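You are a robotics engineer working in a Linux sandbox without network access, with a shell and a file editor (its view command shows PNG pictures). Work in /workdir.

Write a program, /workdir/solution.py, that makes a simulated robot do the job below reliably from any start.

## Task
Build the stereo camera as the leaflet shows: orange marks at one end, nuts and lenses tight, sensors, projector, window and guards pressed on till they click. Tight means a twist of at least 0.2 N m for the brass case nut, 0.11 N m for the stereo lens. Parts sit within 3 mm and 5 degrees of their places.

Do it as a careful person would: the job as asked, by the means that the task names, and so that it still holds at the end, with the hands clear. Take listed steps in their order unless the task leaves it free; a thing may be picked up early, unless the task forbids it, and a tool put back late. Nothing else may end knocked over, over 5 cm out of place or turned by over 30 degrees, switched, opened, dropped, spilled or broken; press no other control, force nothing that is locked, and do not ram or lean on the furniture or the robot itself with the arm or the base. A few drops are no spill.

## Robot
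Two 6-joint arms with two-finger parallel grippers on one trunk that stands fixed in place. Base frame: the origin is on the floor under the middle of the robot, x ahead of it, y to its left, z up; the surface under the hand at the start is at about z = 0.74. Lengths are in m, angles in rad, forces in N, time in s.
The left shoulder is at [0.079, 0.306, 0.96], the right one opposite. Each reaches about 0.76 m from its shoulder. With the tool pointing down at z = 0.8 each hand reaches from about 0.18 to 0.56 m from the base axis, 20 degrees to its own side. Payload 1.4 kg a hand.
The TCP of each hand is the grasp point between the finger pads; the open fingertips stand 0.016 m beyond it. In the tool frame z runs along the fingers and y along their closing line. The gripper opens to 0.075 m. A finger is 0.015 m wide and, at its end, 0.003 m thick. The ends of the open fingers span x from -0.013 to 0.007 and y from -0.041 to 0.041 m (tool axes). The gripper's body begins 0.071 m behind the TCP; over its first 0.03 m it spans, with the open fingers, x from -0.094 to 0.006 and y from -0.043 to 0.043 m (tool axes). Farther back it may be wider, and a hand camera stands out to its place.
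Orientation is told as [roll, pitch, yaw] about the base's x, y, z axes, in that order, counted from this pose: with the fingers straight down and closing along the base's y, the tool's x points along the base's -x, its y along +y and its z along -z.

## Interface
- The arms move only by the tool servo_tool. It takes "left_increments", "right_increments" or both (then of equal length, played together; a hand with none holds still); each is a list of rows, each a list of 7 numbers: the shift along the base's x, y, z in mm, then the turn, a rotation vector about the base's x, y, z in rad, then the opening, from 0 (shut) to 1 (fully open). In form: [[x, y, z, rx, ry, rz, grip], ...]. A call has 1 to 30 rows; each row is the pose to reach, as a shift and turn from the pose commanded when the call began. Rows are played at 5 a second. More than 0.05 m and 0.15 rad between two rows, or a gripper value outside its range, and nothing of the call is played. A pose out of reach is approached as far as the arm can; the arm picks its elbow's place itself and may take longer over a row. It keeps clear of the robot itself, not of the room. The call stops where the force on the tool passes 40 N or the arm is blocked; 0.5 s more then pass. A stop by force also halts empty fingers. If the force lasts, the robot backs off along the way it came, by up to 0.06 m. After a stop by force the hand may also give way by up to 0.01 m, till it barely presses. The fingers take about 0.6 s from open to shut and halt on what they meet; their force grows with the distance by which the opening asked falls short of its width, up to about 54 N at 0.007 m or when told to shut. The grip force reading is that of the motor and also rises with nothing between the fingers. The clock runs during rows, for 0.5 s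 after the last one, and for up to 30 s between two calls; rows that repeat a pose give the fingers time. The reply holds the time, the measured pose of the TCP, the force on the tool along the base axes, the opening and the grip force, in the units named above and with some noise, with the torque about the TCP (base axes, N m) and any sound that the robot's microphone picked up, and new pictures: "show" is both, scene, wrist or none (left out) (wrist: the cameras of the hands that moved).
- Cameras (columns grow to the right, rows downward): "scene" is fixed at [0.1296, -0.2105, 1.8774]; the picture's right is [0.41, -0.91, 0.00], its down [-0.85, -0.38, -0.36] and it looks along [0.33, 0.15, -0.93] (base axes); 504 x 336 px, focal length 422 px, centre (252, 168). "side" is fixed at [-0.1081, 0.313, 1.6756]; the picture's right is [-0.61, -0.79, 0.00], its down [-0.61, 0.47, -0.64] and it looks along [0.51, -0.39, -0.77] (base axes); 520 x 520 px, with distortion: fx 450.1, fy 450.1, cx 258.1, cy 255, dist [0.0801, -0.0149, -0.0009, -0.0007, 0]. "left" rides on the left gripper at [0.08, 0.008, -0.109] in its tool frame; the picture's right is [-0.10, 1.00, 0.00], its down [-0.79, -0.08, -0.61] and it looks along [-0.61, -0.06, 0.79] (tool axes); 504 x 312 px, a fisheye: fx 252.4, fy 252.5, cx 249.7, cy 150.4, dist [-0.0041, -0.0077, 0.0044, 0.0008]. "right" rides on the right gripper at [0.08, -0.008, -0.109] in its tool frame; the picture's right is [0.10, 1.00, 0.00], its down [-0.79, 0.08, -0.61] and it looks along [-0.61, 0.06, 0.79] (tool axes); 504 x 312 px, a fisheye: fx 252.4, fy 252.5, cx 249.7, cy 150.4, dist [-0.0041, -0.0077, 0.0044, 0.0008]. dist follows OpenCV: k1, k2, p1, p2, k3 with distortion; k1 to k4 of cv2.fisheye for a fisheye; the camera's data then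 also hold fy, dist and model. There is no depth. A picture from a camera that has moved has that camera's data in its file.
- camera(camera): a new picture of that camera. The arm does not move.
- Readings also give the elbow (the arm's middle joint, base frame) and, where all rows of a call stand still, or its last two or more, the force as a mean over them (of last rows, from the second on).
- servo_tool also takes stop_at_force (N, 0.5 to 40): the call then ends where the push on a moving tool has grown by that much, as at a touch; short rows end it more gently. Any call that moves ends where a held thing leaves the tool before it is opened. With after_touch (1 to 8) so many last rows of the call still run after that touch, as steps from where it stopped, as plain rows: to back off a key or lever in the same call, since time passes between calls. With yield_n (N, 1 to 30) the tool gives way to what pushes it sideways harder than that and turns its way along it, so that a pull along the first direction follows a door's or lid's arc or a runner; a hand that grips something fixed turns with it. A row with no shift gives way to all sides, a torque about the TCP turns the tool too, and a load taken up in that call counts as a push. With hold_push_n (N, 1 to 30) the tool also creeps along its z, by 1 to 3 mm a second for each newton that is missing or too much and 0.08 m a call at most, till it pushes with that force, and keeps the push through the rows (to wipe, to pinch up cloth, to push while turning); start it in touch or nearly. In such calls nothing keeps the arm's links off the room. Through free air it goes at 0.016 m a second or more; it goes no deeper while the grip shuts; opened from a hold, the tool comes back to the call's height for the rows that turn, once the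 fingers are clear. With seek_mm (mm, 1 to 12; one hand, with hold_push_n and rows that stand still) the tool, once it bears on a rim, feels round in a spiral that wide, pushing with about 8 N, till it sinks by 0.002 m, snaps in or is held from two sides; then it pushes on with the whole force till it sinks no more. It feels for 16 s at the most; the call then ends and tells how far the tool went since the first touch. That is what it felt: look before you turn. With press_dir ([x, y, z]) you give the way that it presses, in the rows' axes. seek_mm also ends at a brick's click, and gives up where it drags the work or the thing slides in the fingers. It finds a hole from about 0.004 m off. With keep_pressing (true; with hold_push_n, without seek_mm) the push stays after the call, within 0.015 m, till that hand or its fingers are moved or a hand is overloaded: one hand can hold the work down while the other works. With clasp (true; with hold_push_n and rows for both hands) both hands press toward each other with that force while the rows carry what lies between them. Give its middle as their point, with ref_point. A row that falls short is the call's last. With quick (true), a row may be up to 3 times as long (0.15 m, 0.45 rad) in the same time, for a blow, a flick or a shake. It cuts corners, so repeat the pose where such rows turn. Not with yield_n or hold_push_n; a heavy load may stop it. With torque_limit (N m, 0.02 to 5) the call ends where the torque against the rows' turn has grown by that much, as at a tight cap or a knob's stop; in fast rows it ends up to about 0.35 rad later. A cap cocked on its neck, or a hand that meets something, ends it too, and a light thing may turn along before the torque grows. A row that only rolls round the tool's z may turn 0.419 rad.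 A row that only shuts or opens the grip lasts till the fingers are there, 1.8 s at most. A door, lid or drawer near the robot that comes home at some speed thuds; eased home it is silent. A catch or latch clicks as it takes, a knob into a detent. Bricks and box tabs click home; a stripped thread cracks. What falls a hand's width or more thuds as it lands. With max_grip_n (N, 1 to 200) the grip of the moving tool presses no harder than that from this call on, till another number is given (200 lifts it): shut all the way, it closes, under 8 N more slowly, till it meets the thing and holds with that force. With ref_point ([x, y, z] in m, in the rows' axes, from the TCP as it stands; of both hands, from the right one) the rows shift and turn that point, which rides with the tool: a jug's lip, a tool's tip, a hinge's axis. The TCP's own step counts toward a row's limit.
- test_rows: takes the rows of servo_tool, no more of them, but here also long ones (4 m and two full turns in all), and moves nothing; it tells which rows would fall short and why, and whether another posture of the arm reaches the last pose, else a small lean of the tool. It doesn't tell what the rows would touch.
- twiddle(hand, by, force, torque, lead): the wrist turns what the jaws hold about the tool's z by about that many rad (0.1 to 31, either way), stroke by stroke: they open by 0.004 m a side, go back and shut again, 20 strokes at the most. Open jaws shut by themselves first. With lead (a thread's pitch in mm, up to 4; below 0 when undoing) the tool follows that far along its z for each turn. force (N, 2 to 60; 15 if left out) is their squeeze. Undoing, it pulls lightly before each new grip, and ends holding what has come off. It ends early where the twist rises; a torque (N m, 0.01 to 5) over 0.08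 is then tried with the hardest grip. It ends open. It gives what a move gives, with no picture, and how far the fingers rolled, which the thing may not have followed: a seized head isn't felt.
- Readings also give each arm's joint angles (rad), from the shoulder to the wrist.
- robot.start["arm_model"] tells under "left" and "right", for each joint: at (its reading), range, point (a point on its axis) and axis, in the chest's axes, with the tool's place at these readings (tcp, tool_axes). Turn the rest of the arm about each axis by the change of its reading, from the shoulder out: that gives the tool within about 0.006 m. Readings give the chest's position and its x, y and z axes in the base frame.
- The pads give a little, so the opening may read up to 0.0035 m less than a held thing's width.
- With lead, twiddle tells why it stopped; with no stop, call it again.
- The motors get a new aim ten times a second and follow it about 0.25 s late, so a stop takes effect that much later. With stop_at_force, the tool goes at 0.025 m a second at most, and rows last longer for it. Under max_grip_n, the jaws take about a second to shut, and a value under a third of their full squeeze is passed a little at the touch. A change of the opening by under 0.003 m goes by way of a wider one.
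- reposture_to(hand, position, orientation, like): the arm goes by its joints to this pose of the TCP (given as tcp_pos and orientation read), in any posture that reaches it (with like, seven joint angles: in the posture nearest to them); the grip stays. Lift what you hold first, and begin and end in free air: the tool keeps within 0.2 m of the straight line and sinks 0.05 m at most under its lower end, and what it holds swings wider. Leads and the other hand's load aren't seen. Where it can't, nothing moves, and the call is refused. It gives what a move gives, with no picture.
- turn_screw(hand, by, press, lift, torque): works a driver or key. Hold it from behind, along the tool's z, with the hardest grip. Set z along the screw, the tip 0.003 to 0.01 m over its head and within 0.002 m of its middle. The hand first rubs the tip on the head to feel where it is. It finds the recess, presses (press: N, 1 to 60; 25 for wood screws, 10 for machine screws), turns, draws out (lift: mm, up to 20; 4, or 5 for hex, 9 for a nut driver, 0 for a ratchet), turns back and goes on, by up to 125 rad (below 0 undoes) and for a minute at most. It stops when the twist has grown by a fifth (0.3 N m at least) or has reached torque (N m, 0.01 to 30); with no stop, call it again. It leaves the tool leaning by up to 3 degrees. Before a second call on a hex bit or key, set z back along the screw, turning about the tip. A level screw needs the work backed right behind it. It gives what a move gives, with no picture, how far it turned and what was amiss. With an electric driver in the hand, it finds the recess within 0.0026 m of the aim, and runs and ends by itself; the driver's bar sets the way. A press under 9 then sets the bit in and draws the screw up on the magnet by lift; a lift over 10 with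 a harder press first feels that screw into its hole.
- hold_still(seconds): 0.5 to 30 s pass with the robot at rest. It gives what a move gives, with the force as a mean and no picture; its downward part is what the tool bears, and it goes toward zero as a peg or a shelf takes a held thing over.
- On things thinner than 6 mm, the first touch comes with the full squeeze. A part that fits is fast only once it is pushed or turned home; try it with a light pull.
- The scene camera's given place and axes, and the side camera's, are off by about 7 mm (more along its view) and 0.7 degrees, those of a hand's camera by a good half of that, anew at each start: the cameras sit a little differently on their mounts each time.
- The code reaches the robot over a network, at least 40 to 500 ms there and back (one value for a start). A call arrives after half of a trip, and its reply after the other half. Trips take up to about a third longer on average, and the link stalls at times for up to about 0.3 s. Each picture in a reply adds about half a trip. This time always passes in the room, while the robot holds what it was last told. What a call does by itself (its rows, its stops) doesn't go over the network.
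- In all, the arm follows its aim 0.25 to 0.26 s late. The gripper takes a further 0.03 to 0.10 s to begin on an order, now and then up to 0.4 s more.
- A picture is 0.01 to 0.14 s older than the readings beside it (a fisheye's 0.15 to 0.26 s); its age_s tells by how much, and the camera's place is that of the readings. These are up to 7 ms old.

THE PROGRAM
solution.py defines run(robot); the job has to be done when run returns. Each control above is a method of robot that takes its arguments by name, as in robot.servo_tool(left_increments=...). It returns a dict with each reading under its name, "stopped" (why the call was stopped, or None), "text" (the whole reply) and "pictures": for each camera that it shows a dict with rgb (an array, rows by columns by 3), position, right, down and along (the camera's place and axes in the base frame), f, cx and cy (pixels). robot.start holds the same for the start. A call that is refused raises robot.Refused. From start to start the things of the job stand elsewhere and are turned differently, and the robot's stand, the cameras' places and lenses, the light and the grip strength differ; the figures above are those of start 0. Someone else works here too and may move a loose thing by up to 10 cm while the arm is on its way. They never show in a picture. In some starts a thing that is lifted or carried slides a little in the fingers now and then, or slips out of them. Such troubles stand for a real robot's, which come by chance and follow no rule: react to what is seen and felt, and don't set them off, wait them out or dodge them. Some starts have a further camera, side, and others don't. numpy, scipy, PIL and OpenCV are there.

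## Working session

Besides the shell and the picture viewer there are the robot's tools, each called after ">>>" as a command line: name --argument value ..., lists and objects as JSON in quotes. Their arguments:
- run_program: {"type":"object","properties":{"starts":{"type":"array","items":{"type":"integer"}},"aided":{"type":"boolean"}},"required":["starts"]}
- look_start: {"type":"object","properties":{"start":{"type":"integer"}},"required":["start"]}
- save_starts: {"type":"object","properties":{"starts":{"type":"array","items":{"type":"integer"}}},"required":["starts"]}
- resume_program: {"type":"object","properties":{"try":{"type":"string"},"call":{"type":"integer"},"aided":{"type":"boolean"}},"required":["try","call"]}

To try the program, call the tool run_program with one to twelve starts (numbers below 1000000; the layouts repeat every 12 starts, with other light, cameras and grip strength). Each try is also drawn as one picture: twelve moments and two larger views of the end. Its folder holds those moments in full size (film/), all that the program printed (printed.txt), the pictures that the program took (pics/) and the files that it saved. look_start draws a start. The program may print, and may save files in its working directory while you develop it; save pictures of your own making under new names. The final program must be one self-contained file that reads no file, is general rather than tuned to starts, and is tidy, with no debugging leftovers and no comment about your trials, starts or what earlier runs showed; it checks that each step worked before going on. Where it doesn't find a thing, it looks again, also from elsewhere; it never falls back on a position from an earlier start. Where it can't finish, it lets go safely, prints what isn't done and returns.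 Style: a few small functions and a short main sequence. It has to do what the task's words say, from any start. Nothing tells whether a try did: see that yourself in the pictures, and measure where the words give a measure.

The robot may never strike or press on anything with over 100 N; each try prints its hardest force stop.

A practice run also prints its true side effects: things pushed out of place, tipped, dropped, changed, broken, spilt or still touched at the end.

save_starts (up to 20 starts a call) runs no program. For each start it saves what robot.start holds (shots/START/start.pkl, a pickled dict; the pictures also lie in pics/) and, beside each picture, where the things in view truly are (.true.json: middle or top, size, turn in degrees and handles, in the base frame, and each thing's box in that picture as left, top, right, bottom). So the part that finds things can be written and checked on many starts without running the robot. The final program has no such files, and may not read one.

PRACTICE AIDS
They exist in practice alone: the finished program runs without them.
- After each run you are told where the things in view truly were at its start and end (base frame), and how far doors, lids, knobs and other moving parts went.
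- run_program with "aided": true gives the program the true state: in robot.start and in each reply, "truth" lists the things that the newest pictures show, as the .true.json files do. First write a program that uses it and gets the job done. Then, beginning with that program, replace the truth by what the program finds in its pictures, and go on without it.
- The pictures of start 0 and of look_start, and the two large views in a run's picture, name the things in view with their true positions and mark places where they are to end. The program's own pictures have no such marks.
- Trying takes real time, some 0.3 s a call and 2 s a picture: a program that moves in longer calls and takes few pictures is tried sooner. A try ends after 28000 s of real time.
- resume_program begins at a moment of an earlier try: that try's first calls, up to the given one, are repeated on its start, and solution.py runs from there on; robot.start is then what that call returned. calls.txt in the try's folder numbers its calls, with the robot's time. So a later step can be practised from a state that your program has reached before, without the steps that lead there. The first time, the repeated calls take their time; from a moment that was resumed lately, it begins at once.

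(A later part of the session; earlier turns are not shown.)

```bash
cd /workdir; wc -l dev/src/*.py dev/dbg.py dev/mock.py; cat dev/mk.sh; cat dev/src/a_geometry.py dev/src/b_shapes.py
```

```text
  153 dev/src/a_geometry.py
  141 dev/src/b_shapes.py
  178 dev/src/c_vision.py
  203 dev/src/d_belief.py
  158 dev/src/e_arm.py
  121 dev/src/e_find.py
  143 dev/src/f_plan.py
  203 dev/src/g_cell.py
  317 dev/src/h_job.py
  105 dev/dbg.py
   57 dev/mock.py
 1779 total
#!/bin/bash
cd /workdir; cat dev/src/[a-y]_*.py dev/dbg.py "$@" > solution.py; python -c "import ast;ast.parse(open('solution.py').read())"
"""Builds the stereo camera of the leaflet with two soft arms, guided by their hand cameras."""
import collections
import contextlib
import itertools
import math

import cv2
import numpy as np
from scipy.linalg import block_diag
from scipy.spatial.transform import Rotation

MM = 0.001
TABLE_Z = 0.74
SIDE = {"left": 1, "right": -1}
UP = np.array([0.0, 0.0, 1.0])
FULL_OPENING = 0.075


class Trouble(Exception):
    """Something didn't work out; another try may mend it."""


class Moved(Trouble):
    """Things don't lie as they were believed to."""


class Slipped(Trouble):
    """A held part has left the fingers."""


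# ---------------------------------------------------------------- poses

def rotation(vector):
    return cv2.Rodrigues(np.asarray(vector, float))[0]


def rotation_vector(R):
    return Rotation.from_matrix(R).as_rotvec()


def pose(R, position):
    T = np.eye(4)
    T[:3, :3], T[:3, 3] = R, position
    return T


def upright(position, yaw=0.0):
    return pose(rotation(UP * yaw), position)


def shifted(T, shift):
    T = T.copy()
    T[..., :3, 3] += shift
    return T


def inverse(T):
    return pose(T[:3, :3].T, -T[:3, :3].T @ T[:3, 3])


def apply(T, points):
    return np.asarray(points) @ T[:3, :3].T + T[:3, 3]


def twist(step):
    return pose(rotation(step[3:]), step[:3])


def untwist(T):
    return np.r_[T[:3, 3], rotation_vector(T[:3, :3])]


def adjoint(T):
    """Carries a small motion (shift, turn) from T's own frame to the outer one."""
    R = T[:3, :3]
    return np.block([[R, np.cross(T[:3, 3], R.T).T], [np.zeros((3, 3)), R]])


def yaw_of(T):
    return math.atan2(T[1, 0], T[0, 0])


def lean_of(T):
    return math.acos(np.clip(T[2, 2], -1, 1))


def wrapped(angle, period=2 * math.pi):
    return (angle + period / 2) % period - period / 2


def tool_pose(position, yaw, tilt):
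    """Fingers down, then tilted away from the hand camera about their level closing line."""
    yaw, tilt = np.broadcast_arrays(yaw, tilt)
    c, s, ct, st = np.cos(yaw), np.sin(yaw), np.cos(tilt), np.sin(tilt)
    T = np.zeros(yaw.shape + (4, 4))
    T[..., :3, 0] = np.stack([-c * ct, -s * ct, -st], -1)
    T[..., :3, 1] = np.stack([-s, c, 0 * c], -1)
    T[..., :3, 2] = np.stack([c * st, s * st, -ct], -1)
    T[..., 3, 3] = 1
    return shifted(T, position)


# ---------------------------------------------------------------- the arms' kinematics

JOINT_LOW = np.array([-2.56, -1.51, 0.33, -1.51, 0.06, -2.03])
JOINT_HIGH = np.array([3.0, 2.04, 3.03, 1.51, 3.08, 2.03])
JOINT_MARGIN = np.array([0.1, 0.1, 0, 0.16, 0.1, 0.1])  # by this much a joint may meet its end before it reads so
JOINT_HOME = np.array([0, 0, 1, 1, 1, 0]) * math.pi / 2
JOINT_POINTS = np.array([[0, 0, 0], [20, 0, 0], [20, 0, 264], [265, 0, 324], [265, 0, 250], [265, 0, 250]]) * MM
UPPER_ARM, FOREARM, STRAIGHT_ELBOW = 0.264, math.hypot(0.245, 0.06), math.atan2(0.06, 0.245)
TOOL_DOWN = np.diag([-1.0, 1.0, -1.0])


def shoulder(hand):
    return np.array([0.06, 0.3 * SIDE[hand], 0.96])


def bearing(hand, position):
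    """The direction in which the arm reaches out to a position."""
    offset = position - shoulder(hand)
    return math.atan2(offset[1], offset[0])


def forward(hand, joints):
    """The tool's pose, and the small motion that each joint gives it."""
    side = SIDE[hand]
    axes = np.array([[0, 0, -side], [0, 1, 0], [0, 1, 0], [0, 1, 0], [side, 0, 0], [0, 0, side]], float)
    T, points, turned_axes = upright(shoulder(hand)), [], []
    for point, axis, angle in zip(JOINT_POINTS, axes, joints - JOINT_HOME):
        points.append(apply(T, point))
        turned_axes.append(T[:3, :3] @ axis)
        R = rotation(axis * angle)
        T = T @ pose(R, point - R @ point)
    return T @ pose(TOOL_DOWN, [0.221, 0, 0.0837]), np.hstack([np.cross(points, turned_axes), turned_axes]).T


def backward(hand, T):
    """Joint angles for one or many tool poses; the elbow is straight where they lie too far."""
    side, x, z = SIDE[hand], T[..., :3, 0], T[..., :3, 2]
    wrist = T[..., :3, 3] - 0.1663 * z - 0.044 * x - shoulder(hand)
    swing = np.arctan2(wrist[..., 1], wrist[..., 0])
    c, s = np.cos(swing), np.sin(swing)
    tilt = np.arctan2(z[..., 0] * c + z[..., 1] * s, -z[..., 2])
    out = wrist[..., 0] * c + wrist[..., 1] * s - 0.02 - 0.074 * np.sin(tilt)
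    up = wrist[..., 2] + 0.074 * np.cos(tilt)
    cosine = (out ** 2 + up ** 2 - UPPER_ARM ** 2 - FOREARM ** 2) / (2 * UPPER_ARM * FOREARM)
    bend = np.arccos(np.clip(cosine, -1, 1))
    lift = np.arctan2(out, up) - np.arctan2(FOREARM * np.sin(bend), UPPER_ARM + FOREARM * np.cos(bend))
    elbow = bend + STRAIGHT_ELBOW
    sway = math.pi / 2 + side * np.arcsin(np.clip(z[..., 1] * c - z[..., 0] * s, -1, 1))
    sway_axis = np.stack([c * np.cos(tilt), s * np.cos(tilt), np.sin(tilt)], -1)
    roll = side * np.arctan2((np.cross(sway_axis, x) * z).sum(-1), -(sway_axis * x).sum(-1))
    return np.stack([-side * swing, lift, elbow, math.pi - tilt - lift - elbow, sway, roll], -1)


# ---------------------------------------------------------------- what the things look like

TABLE_GREY, BEIGE, BLACK, LILAC = (165, 165, 165), (215, 212, 200), (45, 45, 48), (135, 135, 165)
ORANGE, GREEN, BLUE, RED = (225, 110, 50), (45, 110, 60), (20, 70, 140), (205, 40, 35)
GOLD, CREAM, STEEL, WHITE = (200, 160, 55), (205, 198, 175), (180, 180, 180), (200, 200, 195)
STUD_X, LENS_X, SINK_X = 116, 62, 30


def box(x, y, half_x, half_y, bottom, top, colour, edges="tbs"):
    """Sizes in mm; edges names those worth looking for: top, bottom, sides."""
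    return False, (x, y, half_x, half_y, bottom, top), colour, edges


def cylinder(x, radius, bottom, top, colour, edges="tbs"):
    return True, (x, 0, radius, radius, bottom, top), colour, edges


def disc(x, radius, height, colour):
    return cylinder(x, radius, height, height + 0.05, colour, "t")


class Model:
    """A thing as upright boxes and cylinders, with the origin in the middle of its foot."""

    def __init__(self, *shapes):
        rounds, sizes, colours, self.edge_kinds = zip(*shapes)
        self.round, self.colour = np.array(rounds), np.array(colours, float)
        self.middle, self.half, self.heights = np.split(np.array(sizes) * MM, 3, axis=1)
        self.extent = (np.abs(self.middle) + self.half).max(0)
        self.height = self.heights.max()
        self.radius = math.hypot(*self.extent, self.height / 2)
        self.rims = [self._rim(i) for i in range(len(shapes))]
        self.outline = np.array([[*point, z] for (rim, _), heights in zip(self.rims, self.heights) for point in rim[::4] for z in heights])
        self.footprint = np.array(list(itertools.product(*(np.linspace(-e, e, int(e / 0.006) + 2) for e in self.extent), [MM])))

    def _rim(self, i):
        half = self.half[i]
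        if self.round[i]:
            angles = np.linspace(0, 2 * math.pi, max(16, int(half[0] * 4700)), endpoint=False)
            c, s = np.cos(angles), np.sin(angles)
            return self.middle[i] + half * np.c_[c, s], np.c_[-s, c]
        points, directions = [], []
        for along, sign in itertools.product(np.eye(2), (-1, 1)):
            length = half @ along
            steps = np.linspace(-1, 1, int(np.clip(length / MM, 3, 60))) * max(length - 1.5 * MM, length / 2)
            points.append(self.middle[i] + np.outer(steps, along) + sign * half * (1 - along))
            directions.append(np.tile(along, (len(steps), 1)))
        return np.vstack(points), np.vstack(directions)

    def _posts(self, i, eye):
        if not self.round[i]:
            return self.middle[i] + self.half[i] * np.array([[1, 1], [1, -1], [-1, 1], [-1, -1]])
        x, y = eye[:2] - self.middle[i]
        angles = math.atan2(y, x) + np.array([1, -1]) * math.acos(min(1, self.half[i, 0] / math.hypot(x, y, 1e-9)))
        return self.middle[i] + self.half[i] * np.c_[np.cos(angles), np.sin(angles)]

    def edges(self, eye):
        """Points on the edges, the edges' directions and the shapes that they belong to."""
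        rows = []
        for i, (kinds, (bottom, top), (rim, along)) in enumerate(zip(self.edge_kinds, self.heights, self.rims)):
            ones = np.ones(len(rim))
            rows += [np.c_[rim, z * ones, along, 0 * ones, i * ones] for k, z in (("t", top), ("b", bottom)) if k in kinds]
            if "s" in kinds:
                levels = np.linspace(bottom, top, max(2, int((top - bottom) * 750)) + 2)[1:-1]
                rows.append([[*post, z, *UP, i] for post in self._posts(i, eye) for z in levels])
        rows = np.vstack(rows)
        return rows[:, :3], rows[:, 3:6], rows[:, 6].astype(int)

    def cast(self, eye, rays):
        """For each ray the depth (9 for a miss), the shape, whether on its side, and the colour hit."""
        rays = np.where(np.abs(rays) < 1e-9, 1e-9, rays)
        low, high = ((z - eye[2]) / rays[:, 2:] for z in self.heights.T)
        offset = self.middle - eye[:2]
        (mid_x, span_x), (mid_y, span_y) = (
            (offset[:, k] / rays[:, k, None], self.half[:, k] / np.abs(rays[:, k, None])) for k in (0, 1))
        flat, toward = (rays[:, :2] ** 2).sum(1, keepdims=True), rays[:, :2] @ offset.T
        square = toward ** 2 - flat * ((offset ** 2).sum(1) - self.half[:, 0] ** 2)
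        root = np.sqrt(np.maximum(square, 0))
        enter = np.where(self.round, np.where(square > 0, (toward - root) / flat, 9), np.maximum(mid_x - span_x, mid_y - span_y))
        leave = np.where(self.round, (toward + root) / flat, np.minimum(mid_x + span_x, mid_y + span_y))
        depth = np.maximum(enter, np.minimum(low, high))
        depth = np.where((depth > 0) & (depth <= np.minimum(leave, np.maximum(low, high))), depth, 9)
        first = np.arange(len(rays)), depth.argmin(1)
        hit = depth[first] < 9
        on_side = hit & (enter[first] == depth[first])
        colour = np.where(hit[:, None], self.colour[first[1]] * np.where(on_side, 0.7, 1)[:, None], TABLE_GREY)
        return depth[first], np.where(hit, first[1], -1), on_side, colour

    def distance(self, points):
        """How far points lie from the thing; below zero inside it."""
        offset = np.abs(points[..., None, :2] - self.middle)
        beside = np.where(self.round, np.hypot(offset[..., 0], offset[..., 1]) - self.half[:, 0], (offset - self.half).max(-1))
        z = points[..., None, 2]
        return np.maximum(beside, np.maximum(z - self.heights[:, 1], self.heights[:, 0] - z)).min(-1)


ENDS = (-1, 1)
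LONG_KINDS = ("plate", "shell", "board")
CORNERS = list(itertools.product(ENDS, ENDS))
MODELS = {
    "plate": Model(
        box(0, 0, 153.6, 39.5, 0, 6, BEIGE, "t"), box(0, 0, 132, 28, 6, 14.3, BLACK),
        box(0, 0, 94.8, 13.75, 14.3, 17.3, LILAC, "t"), box(-105.1, 0, 6.75, 23.8, 14.3, 14.5, ORANGE, "t"),
        *[cylinder(e * STUD_X, 6.6, 14.3, 17.1, STEEL, "t") for e in ENDS],
        *[cylinder(e * STUD_X, 3, 17.1, 60, (130, 130, 130), "s") for e in ENDS],
        *[box(e * 123.5, f * 32.3, 9, 3.3, 6, 12.2, BEIGE, "t") for e, f in CORNERS],
        *[box(e * 136.4, f * 26, 3.3, 9.6, 6, 12.2, BEIGE, "t") for e, f in CORNERS]),
    "board": Model(
        box(0, 0, 125, 22, 0.6, 2, GREEN, "tb"), box(-102.8, 0, 6.4, 22, 2, 2.1, ORANGE, "t"),
        *[box(x, 0, half, half, 2, 7.3, CREAM, "t") for x, half in ((0, 7.6), (-LENS_X, 5.6), (LENS_X, 5.6))],
        *[box(e * SINK_X, 0, 7.8, 14, 2, 18, (125, 125, 128), "s") for e in ENDS]),
    "shell": Model(
        box(0, 0, 132, 28, 0.6, 30.5, BLUE), box(-96.5, 0, 6.4, 24.7, 30.5, 30.7, ORANGE, "t"),
        *[cylinder(e * LENS_X, 17.4, 30.5, 38, STEEL, "t") for e in ENDS],
        *[disc(e * LENS_X, 12.9, 38, (50, 60, 80)) for e in ENDS]),
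    "sensor": Model(
        box(0, 0, 13.8, 13.8, 0, 14.5, BLACK), box(0, 0, 8.9, 8.9, 14.5, 16.1, GOLD, "t"),
        box(0, 0, 6.5, 6.5, 16.1, 16.2, (70, 135, 140), "t")),
    "projector": Model(cylinder(0, 14.3, 0, 16.1, RED), cylinder(0, 8.2, 16.1, 18.7, RED, "t"), disc(0, 5.9, 19.1, (60, 60, 60))),
    "spacer": Model(cylinder(0, 6.9, 0, 20.9, WHITE), disc(0, 3.6, 20.9, (70, 68, 60))),
    "nut": Model(cylinder(0, 11.8, 5.3, 14.7, GOLD), cylinder(0, 8.3, 0, 5.3, GOLD, "bs"), disc(0, 3.2, 14.7, (90, 65, 15))),
    "window": Model(cylinder(0, 14, 4.8, 16, BLACK), cylinder(0, 8.7, 0, 4.8, BLACK, "bs"), disc(0, 13, 16.8, (130, 90, 95))),
    "lens": Model(cylinder(0, 15, 5.7, 39, BLACK), cylinder(0, 11.5, 0, 5.7, (110, 110, 110), "bs"), disc(0, 13.8, 39.5, (95, 95, 105))),
    "guard": Model(
        cylinder(0, 21, 0, 45.2, (200, 200, 200), "bs"), cylinder(0, 21, 45.2, 47.9, (55, 55, 55), "tb"),
        disc(0, 14.5, 48.1, (100, 100, 100))),
}

# One finger's outline in the tool frame, y counted from its pad: down the outer side, round the tip, up the inner side.
FINGER = np.array([
    [6.6, 16.5, -32.8], [6.7, 10.2, -17.7], [6.6, 7.5, -10.7], [6.6, 4.7, 5.4], [6.8, 2.6, 16], [6, 0, 16],
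    [-4.1, 0, 15.8], [-15.1, 0, 4.4], [-24.9, 0.5, -6.5], [-44.6, 1.8, -28.3]]) * MM
PAD = np.array([-2.5, 0, 10]) * MM  # where the pads bear
FINGER_ROOT = np.array([[-90, 2, -71], [6.6, 0, -75], [6.6, 30, -75], [6.6, 29, -58]]) * MM


def on_both_fingers(points, opening):
    one = points + [0, opening / 2, 0]
    return np.stack([one, one * [1, -1, 1]])
```

```bash
cd /workdir; cat dev/src/c_vision.py dev/src/d_belief.py
```

```text
# ---------------------------------------------------------------- pictures

# Edge points of a model, their pixels and normals, the colour step across them, and whether that may be reversed.
Edges = collections.namedtuple("Edges", "points pixels normals contrast either_way")


class Picture:
    """One picture with its lens, and a mask of where the hand's own fingers are in the way."""

    def __init__(self, data, camera):
        self.rgb, self.camera, self.lens = data["rgb"], camera, data.get("dist")
        self.fisheye = data.get("model") == "fisheye"
        self.focal, self.centre = np.array([data["f"], data.get("fy", data["f"])]), np.array([data["cx"], data["cy"]])
        self.light = cv2.GaussianBlur((self.rgb / np.float32(160)) ** 2, (0, 0), 0.6)
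        self.hidden = np.zeros(self.rgb.shape[:2], np.uint8)

    def _spread(self, value):
        """The lens's radial distortion at an angle (fisheye) or a radius."""
        k, square = self.lens, value ** 2
        if k is None:
            return 1.0
        return 1 + square * (k[0] + square * (k[1] + square * (k[2] + square * k[3] if self.fisheye else k[4])))

    def project(self, points):
        """Pixels of points that are given in the camera's frame."""
        radius = np.hypot(points[..., :1], points[..., 1:2]) + 1e-12
        angle = np.arctan2(radius, points[..., 2:])
        value = angle if self.fisheye else np.tan(np.minimum(angle, 1.0))
        return points[..., :2] / radius * value * self._spread(value) * self.focal + self.centre

    def rays(self, pixels):
        flat = (np.asarray(pixels, float) - self.centre) / self.focal
        value = radius = np.linalg.norm(flat, axis=-1, keepdims=True) + 1e-12
        for _ in range(5):
            value = radius / self._spread(value)
        angle = value if self.fisheye else np.arctan(value)
        return np.concatenate([flat / radius * np.sin(angle), np.cos(angle)], -1)

    def hide_fingers(self, opening):
        tool = inverse(self.camera.local)
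        for outline in on_both_fingers(np.vstack([FINGER, FINGER_ROOT]), opening):
            ring = np.linspace(outline, np.roll(outline, 1, 0), 6).reshape(-1, 3)
            cv2.fillConvexPoly(self.hidden, cv2.convexHull(self.project(apply(tool, ring)).round().astype(np.int32)), 1)
        self.hidden[235:, 130:370] = 1
        self.hidden = cv2.dilate(self.hidden, np.ones((5, 5)))

    def shows(self, pixels):
        rows, columns = self.hidden.shape
        x, y = pixels.round().astype(int).T
        inside = (x > 3) & (x < columns - 4) & (y > 3) & (y < rows - 4)
        return inside & (self.hidden[y * inside, x * inside] == 0)

    def normals(self, T, points, directions):
        pixels = self.project(apply(T, points))
        along = self.project(apply(T, points + directions * 1e-4)) - pixels
        return pixels, along[:, ::-1] * [-1, 1] / (np.linalg.norm(along, axis=1, keepdims=True) + 1e-12)

    def sensitivity(self, T, points):
        """The points' pixels, and how these move with a small motion of the thing at T."""
        pixels = self.project(apply(T, points))
        return pixels, np.stack([self.project(apply(T @ twist(e * 1e-5), points)) - pixels for e in np.eye(6)], -1) / 1e-5

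    def find_edges(self, edges, reach):
        """Along each normal, the offset and strength of the nearest step of the expected colour."""
        steps = np.arange(-reach - 1, reach + 1.01, 0.5)
        places = (edges.pixels[:, None] + steps[:, None] * edges.normals[:, None]).astype(np.float32)
        profile = cv2.remap(self.light, places, None, cv2.INTER_CUBIC, borderMode=cv2.BORDER_REPLICATE)
        profile = 80 * (profile * edges.contrast[:, None] / np.sqrt(np.abs(profile.mean((1, 2), keepdims=True)) + 0.02)).sum(2)
        slope, steps = profile[:, 2:] - profile[:, :-2], steps[2:-2]
        slope[edges.either_way] = np.abs(slope[edges.either_way])
        before, here, after = slope[:, :-2], slope[:, 1:-1], slope[:, 2:]
        merit = np.where((here >= before) & (here > after) & (here > 4), np.sqrt(np.abs(here)) * np.exp(-(steps / reach) ** 2), 0)
        best = np.arange(len(merit)), merit.argmax(1)
        fraction = (before - after)[best] / np.minimum((before - 2 * here + after)[best], -1e-6)
        return steps[best[1]] + np.clip(fraction / 4, -0.5, 0.5), here[best] * (merit[best] > 0)

    def search(self, edges, reach, turns):
        """The edges' pixels after the shift and turn that lay them best on the picture."""
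        _, pixels, normals, contrast, either_way = edges
        smooth = cv2.GaussianBlur(self.rgb.astype(np.float32), (0, 0), 1.2)
        gradient = np.stack([cv2.Sobel(smooth, -1, 1, 0, scale=1 / 8), cv2.Sobel(smooth, -1, 0, 1, scale=1 / 8)], 2)
        gradient[self.hidden > 0] = 0
        some = np.linspace(0, len(pixels) - 1, min(len(pixels), 200)).astype(int)
        grid = np.arange(-reach, reach + 0.1, 2)
        shifts, middle = np.stack(np.meshgrid(grid, grid), -1).reshape(-1, 1, 2), pixels.mean(0)
        best_score, best = -1, pixels
        for turn in turns:
            R = rotation(UP * turn)[:2, :2]
            turned, across = (pixels - middle) @ R.T + middle, normals[some] @ R.T
            x, y = np.moveaxis((turned[some] + shifts).round().astype(int).clip(0, np.array(smooth.shape[1::-1]) - 1), -1, 0)
            gx, gy = np.einsum("snkc,nc->ksn", gradient[y, x], contrast[some].astype(np.float32))
            edge = gx * across[:, 0] + gy * across[:, 1]
            edge = np.maximum(np.where(either_way[some], np.abs(edge), edge) - np.abs(gx * across[:, 1] - gy * across[:, 0]), 0)
            scores = (edge / (edge + 6)).mean(1)
            if scores.max() > best_score:
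                best_score, best = scores.max(), turned + shifts[scores.argmax()]
        return best


def visible_edges(picture, model, T, others):
    """The model's edges that show with some contrast when it is at T in the camera's frame."""
    eye = inverse(T)[:3, 3]
    points, directions, owners = model.edges(eye)
    pixels, normals = picture.normals(T, points, directions)
    points, directions, pixels, normals, owners = (a[picture.shows(pixels)] for a in (points, directions, pixels, normals, owners))
    rays = picture.rays(pixels + np.array([-0.15, 0.15, -1.6, 1.6])[:, None, None] * normals).reshape(-1, 3) @ T[:3, :3]
    depth, shape, on_side, colour = model.cast(eye, rays)
    for other, relative in others:
        other_depth, _, _, other_colour = other.cast(apply(relative, eye), rays @ relative[:3, :3].T)
        nearer = other_depth < depth
        depth[nearer], shape[nearer], on_side[nearer], colour[nearer] = other_depth[nearer], -1, False, other_colour[nearer]
    depth, shape, on_side, colour = (a.reshape(4, len(points), *a.shape[1:]) for a in (depth, shape, on_side, colour))
    step = colour[1] - colour[0]
    size = np.linalg.norm(step, axis=1)
    keep = ((size > 30) & (shape[:2] == owners).any(0)
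            & (depth[:2].min(0) > np.linalg.norm(points - eye, axis=1) - 2 * MM - 4 * MM * directions[:, 2])
            & (np.linalg.norm(colour[2:] - colour[:2], axis=2).max(0) < 0.45 * size))
    hue = step[keep] - 0.5 * step[keep].mean(1, keepdims=True)
    return Edges(points[keep], pixels[keep], normals[keep], hue / np.linalg.norm(hue, axis=1, keepdims=True), size[keep] < 100)


def finger_edges(picture, opening, T):
    """The same for the two dark fingers of the hand that carries the camera."""
    counts = [10, 10, 8, 8, 3, 4, 6, 8, 10]
    outline = np.vstack([np.linspace(a, b, n + 2)[1:-1] for a, b, n in zip(FINGER, FINGER[1:], counts)])
    directions = on_both_fingers(np.repeat(np.diff(FINGER, axis=0), counts, 0), 0) * [[[1]], [[-1]]]
    points = on_both_fingers(outline, opening).reshape(-1, 3)
    pixels, normals = picture.normals(T, points, directions.reshape(-1, 3))
    return Edges(points, pixels, normals, np.full(points.shape, 3 ** -0.5), np.zeros(len(points), bool))


class Match:
    """Lays a thing's edges on a picture, starting from an expected pose in the camera with this covariance."""

    def __init__(self, picture, edges_at, expected, covariance):
        self.picture, self.edges_at, self.expected, self.prior = picture, edges_at, expected, np.linalg.inv(covariance)
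        self.T, self.count, self.score = expected, 0, 0.0
        edges = edges_at(expected)
        points, pixels = edges[:2]
        self.in_view = len(points)
        if self.in_view < 12:
            return
        motion = picture.sensitivity(expected, points)[1]
        doubt, twisting = (np.sqrt(np.einsum("nki,ij,nkj->n", m, covariance, m).mean()) for m in (motion, motion - motion.mean(0)))
        if doubt > 2.5:
            turn = min(0.1, 1.5 * twisting / np.linalg.norm(pixels.std(0)))
            turns = np.linspace(-turn, turn, 1 + 2 * min(3, int(turn * pixels.std(0).max() / 1.5))) * (turn * pixels.std(0).max() > 1.5)
            self._shift_onto(points, picture.search(edges, min(2 * round(doubt + 1), 40), turns))
        for reach in (4, 3, 2, 1.5, 1.5)[0 if doubt > 2.5 else 1:]:
            self._snap(reach)

    def _solve(self, motion, misses, weights):
        self.information, pull = (motion.T * weights) @ motion, (motion.T * weights) @ misses
        step = np.linalg.solve(self.information + self.prior, pull - self.prior @ untwist(inverse(self.expected) @ self.T))
        self.T, self.pull = self.T @ twist(step), pull - self.information @ step

    def _shift_onto(self, points, targets):
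        for _ in range(2):
            pixels, motion = self.picture.sensitivity(self.T, points)
            self._solve(motion.reshape(-1, 6), (targets - pixels).ravel(), 2 / len(points))

    def _snap(self, reach):
        edges = self.edges_at(self.T)
        points, pixels, normals = edges[:3]
        if len(points) < 12:
            self.count, self.score = 0, 0.0
            return
        offsets, strength = self.picture.find_edges(edges, reach)
        targets = pixels + offsets[:, None] * normals
        for _ in range(3):
            pixels, motion = self.picture.sensitivity(self.T, points)
            misses = ((targets - pixels) * normals).sum(1)
            weights = 4 * strength / (strength + 10) / (1 + (misses / (0.3 * reach)) ** 2) ** (1 if reach > 2 else 2)
            self._solve((motion * normals[:, :, None]).sum(1), misses, weights)
        self.pixels, self.agrees = pixels, (strength > 0) & (np.abs(misses) < 0.8)
        self.count, self.score = self.agrees.sum(), self.agrees.mean()


# ---------------------------------------------------------------- what is believed, and how surely

def spread(shift, turn, frame=np.eye(4)):
    """The covariance of a pose, from deviations in mm and mrad along and about the axes of a frame."""
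    root = adjoint(frame) * np.r_[np.broadcast_to(shift, 3), np.broadcast_to(turn, 3)] * MM
    return root @ root.T


def on_table(shift, turn, T):
    """The same for a thing that can only slide and turn on the table."""
    return spread([shift, shift, 0.05], [0.2, 0.2, turn], pose(T[:3, :3].T, np.zeros(3)))


class Belief:
    """One Kalman filter over the arms' errors and the poses of the cameras and things."""

    def __init__(self):
        self.members, self.covariance = [], np.zeros((0, 0))

    def add(self, member, doubt):
        size = len(self.covariance)
        self.members.append(member)
        self.covariance = block_diag(self.covariance, doubt)
        return np.arange(size, len(self.covariance))

    def remove(self, member):
        self.members.remove(member)
        self.covariance = np.delete(np.delete(self.covariance, member.span, 0), member.span, 1)
        for other in self.members:
            other.span = other.span - len(member.span) * (other.span > member.span[0])

    def loosen(self, span, doubt):
        self.covariance[np.ix_(span, span)] += doubt

    def rewrite(self, span, rows):
        """Makes these errors the given linear function of all errors."""
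        self.covariance[span] = rows @ self.covariance
        self.covariance[:, span] = self.covariance @ rows.T

    def learn(self, rows, information, evidence):
        """Takes in a measurement of rows @ errors, given in information form."""
        linked = self.covariance @ rows.T
        gain = linked @ np.linalg.inv(np.eye(len(rows)) + information @ rows @ linked)
        self.covariance -= gain @ information @ linked.T
        self.covariance = (self.covariance + self.covariance.T) / 2
        for member in self.members:
            member.correct(gain[member.span] @ evidence)

    def rows(self, frame):
        """How the errors move a frame, as a small motion in the base frame."""
        rows = np.zeros((6, len(self.covariance)))
        while frame is not None:
            rows[:, frame.span] = frame.sensitivity()
            frame = frame.parent
        return rows

    def relative_rows(self, frame, seen_from):
        return adjoint(inverse(frame.pose)) @ (self.rows(frame) - self.rows(seen_from))


class Thing:
    """A frame that stands on the table (no parent) or rides on a hand or on another thing."""

    def __init__(self, belief, kind, parent, local, doubt):
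        self.belief, self.kind, self.model, self.parent, self.local = belief, kind, MODELS.get(kind), parent, local
        self.span = belief.add(self, doubt)

    @property
    def pose(self):
        return self.local if self.parent is None else self.parent.pose @ self.local

    @property
    def position(self):
        return self.pose[:3, 3]

    @property
    def slack(self):
        """How the thing may have moved unnoticed: slid between the pads, or nudged on the table."""
        if isinstance(self.parent, Linkage) and self.model:
            return spread([4, 0.2, 4], [5, 100, 5], inverse(self.local) @ upright(PAD))
        return on_table(3, 30, self.pose) * (self.parent is None and self.kind != "plate")

    def sensitivity(self):
        return adjoint(self.pose)

    def correct(self, error):
        self.local = self.local @ twist(error)

    def loosen(self, doubt):
        self.belief.loosen(self.span, doubt)

    def put(self, parent, local, doubt):
        """Forgets where the thing was."""
        self.belief.rewrite(self.span, np.zeros((6, len(self.belief.covariance))))
        self.parent, self.local = parent, local
        self.loosen(doubt)

    def hand_to(self, parent):
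        """From now on the thing rides on this parent, from where it is."""
        self.belief.rewrite(self.span, self.belief.relative_rows(self, parent))
        self.parent, self.local = parent, self.pose if parent is None else inverse(parent.pose) @ self.pose


class Linkage:
    """Where an arm's tool truly is. Each joint has an offset, sag, backlash, give under load and a drifting rest,
    and the whole arm sits a little twisted on its shoulder."""

    parent = None
    USUAL_POSTURE = np.array([0, 1.2, 1.0, 0.7, 1.57, 0])
    DRIFT = spread(0.7, 2.5)

    def __init__(self, belief, hand, joints):
        self.belief, self.hand, self.joints = belief, hand, joints
        self.errors, self.last_way, self.strain = np.zeros((6, 6)), np.zeros(6), np.zeros(6)
        self.errors[3] = -0.06
        self.span = belief.add(self, block_diag(spread([20, 30, 30], 45), spread([2, 5, 5], 6), spread([2, 1, 1], 2),
                                                spread(40, 40), self.DRIFT, spread(10, 20)))
        self.correct(np.zeros(36))

    def _factors(self, joints, strain):
        return 1, joints - self.USUAL_POSTURE, self.last_way, strain, 1

    def _joint_error(self, joints, strain=0):
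        return sum(error * factor for error, factor in zip(self.errors, self._factors(joints, strain)))

    def correct(self, error):
        self.errors = self.errors + error.reshape(6, 6)
        mount = upright(shoulder(self.hand))
        self.base = mount @ twist(self.errors[5]) @ inverse(mount)
        tool, self.motions = forward(self.hand, self.joints + self._joint_error(self.joints, self.strain))
        self.pose = self.base @ tool

    def sensitivity(self):
        motions = adjoint(self.base) @ self.motions
        return np.hstack([motions * factor for factor in self._factors(self.joints, self.strain)]
                         + [adjoint(self.base @ upright(shoulder(self.hand)))])

    def read(self, joints, strain):
        change, self.joints, self.strain = joints - self.joints, joints, strain
        self.last_way = np.clip(self.last_way + change / 0.004, -1, 1)
        kept, span = math.exp(-np.linalg.norm(change) / 0.6), self.span[24:30]
        self.belief.rewrite(span, kept * np.eye(len(self.belief.covariance))[span])
        self.belief.loosen(span, self.DRIFT * (1 - kept ** 2))
        self.errors[4] *= kept
        self.correct(np.zeros(36))

    def doubt(self):
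        self.belief.loosen(self.span[24:30], 16 * self.DRIFT)

    def joints_for(self, T):
        """The readings at which the tool truly has one or many poses."""
        joints = backward(self.hand, inverse(self.base) @ T)
        return joints - self._joint_error(joints)


def overlap(camera, a, b):
    """Whether two things may cover each other in the camera's view."""
    views = [apply(t.pose, UP * t.model.height / 2) - camera.position for t in (a, b)]
    distances = np.linalg.norm(views, axis=1)
    widths = np.arcsin(np.minimum(1, np.array([a.model.radius, b.model.radius]) / distances))
    return math.acos(np.clip(views[0] @ views[1] / distances.prod(), -1, 1)) < widths.sum()


def picture_bias(match, size):
    """Covariance of the error that blur and an imperfect model leave in the fitted pose of a thing of this size."""
    eye = inverse(match.T)[:3, 3]
    pixel = np.linalg.norm(eye) / match.picture.focal[0]
    covariance = np.diag(np.repeat([0.2 * pixel, 0.3 * pixel / size], 3) ** 2)
    covariance[:3, :3] += np.outer(eye, eye) * (0.3 * pixel / size) ** 2
    return covariance


def believe(match, thing, bias=None):
    """Takes a match in. Where it is too far off for the belief, the thing is taken to have moved within its slack."""
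    belief, camera = thing.belief, match.picture.camera
    if bias is None:
        bias = picture_bias(match, thing.model.extent[0] * (0.7 if thing.parent is camera.parent and thing.kind not in LONG_KINDS else 2))
    rows, miss = belief.relative_rows(thing, camera), untwist(inverse(thing.pose) @ camera.pose @ match.T)
    damping = np.linalg.inv(np.eye(6) + match.information @ (bias + np.eye(6) * (0.05 * np.linalg.norm(miss[:3])) ** 2))
    information, evidence = damping @ match.information, damping @ (match.pull + match.information @ miss)
    expected = rows @ belief.covariance @ rows.T + 1e-12 * np.eye(6)
    unmoved, moved = (evidence @ np.linalg.solve(np.linalg.inv(doubt) + information, evidence) for doubt in (expected, expected + thing.slack))
    if moved - unmoved > 20:
        thing.loosen(thing.slack)
    belief.learn(rows, information, evidence)


def recognise(picture, thing, things):
    """Looks for a thing where it is believed to be, and learns from it. Returns None if it is out of view."""
    belief, world = thing.belief, thing.pose
    T, rows = inverse(picture.camera.pose) @ world, belief.relative_rows(thing, picture.camera)
    others = [(other.model, inverse(other.pose) @ world) for other in things
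              if other is not thing and overlap(picture.camera, thing, other)]
    covariance = 3 * rows @ belief.covariance @ rows.T + spread(0.3, 2) + thing.slack
    match = Match(picture, lambda at: visible_edges(picture, thing.model, at, others), T, covariance)
    if match.in_view < 20:
        return None
    if match.score > 0.55 and match.count >= 18:
        believe(match, thing)
        return True
    return False
```

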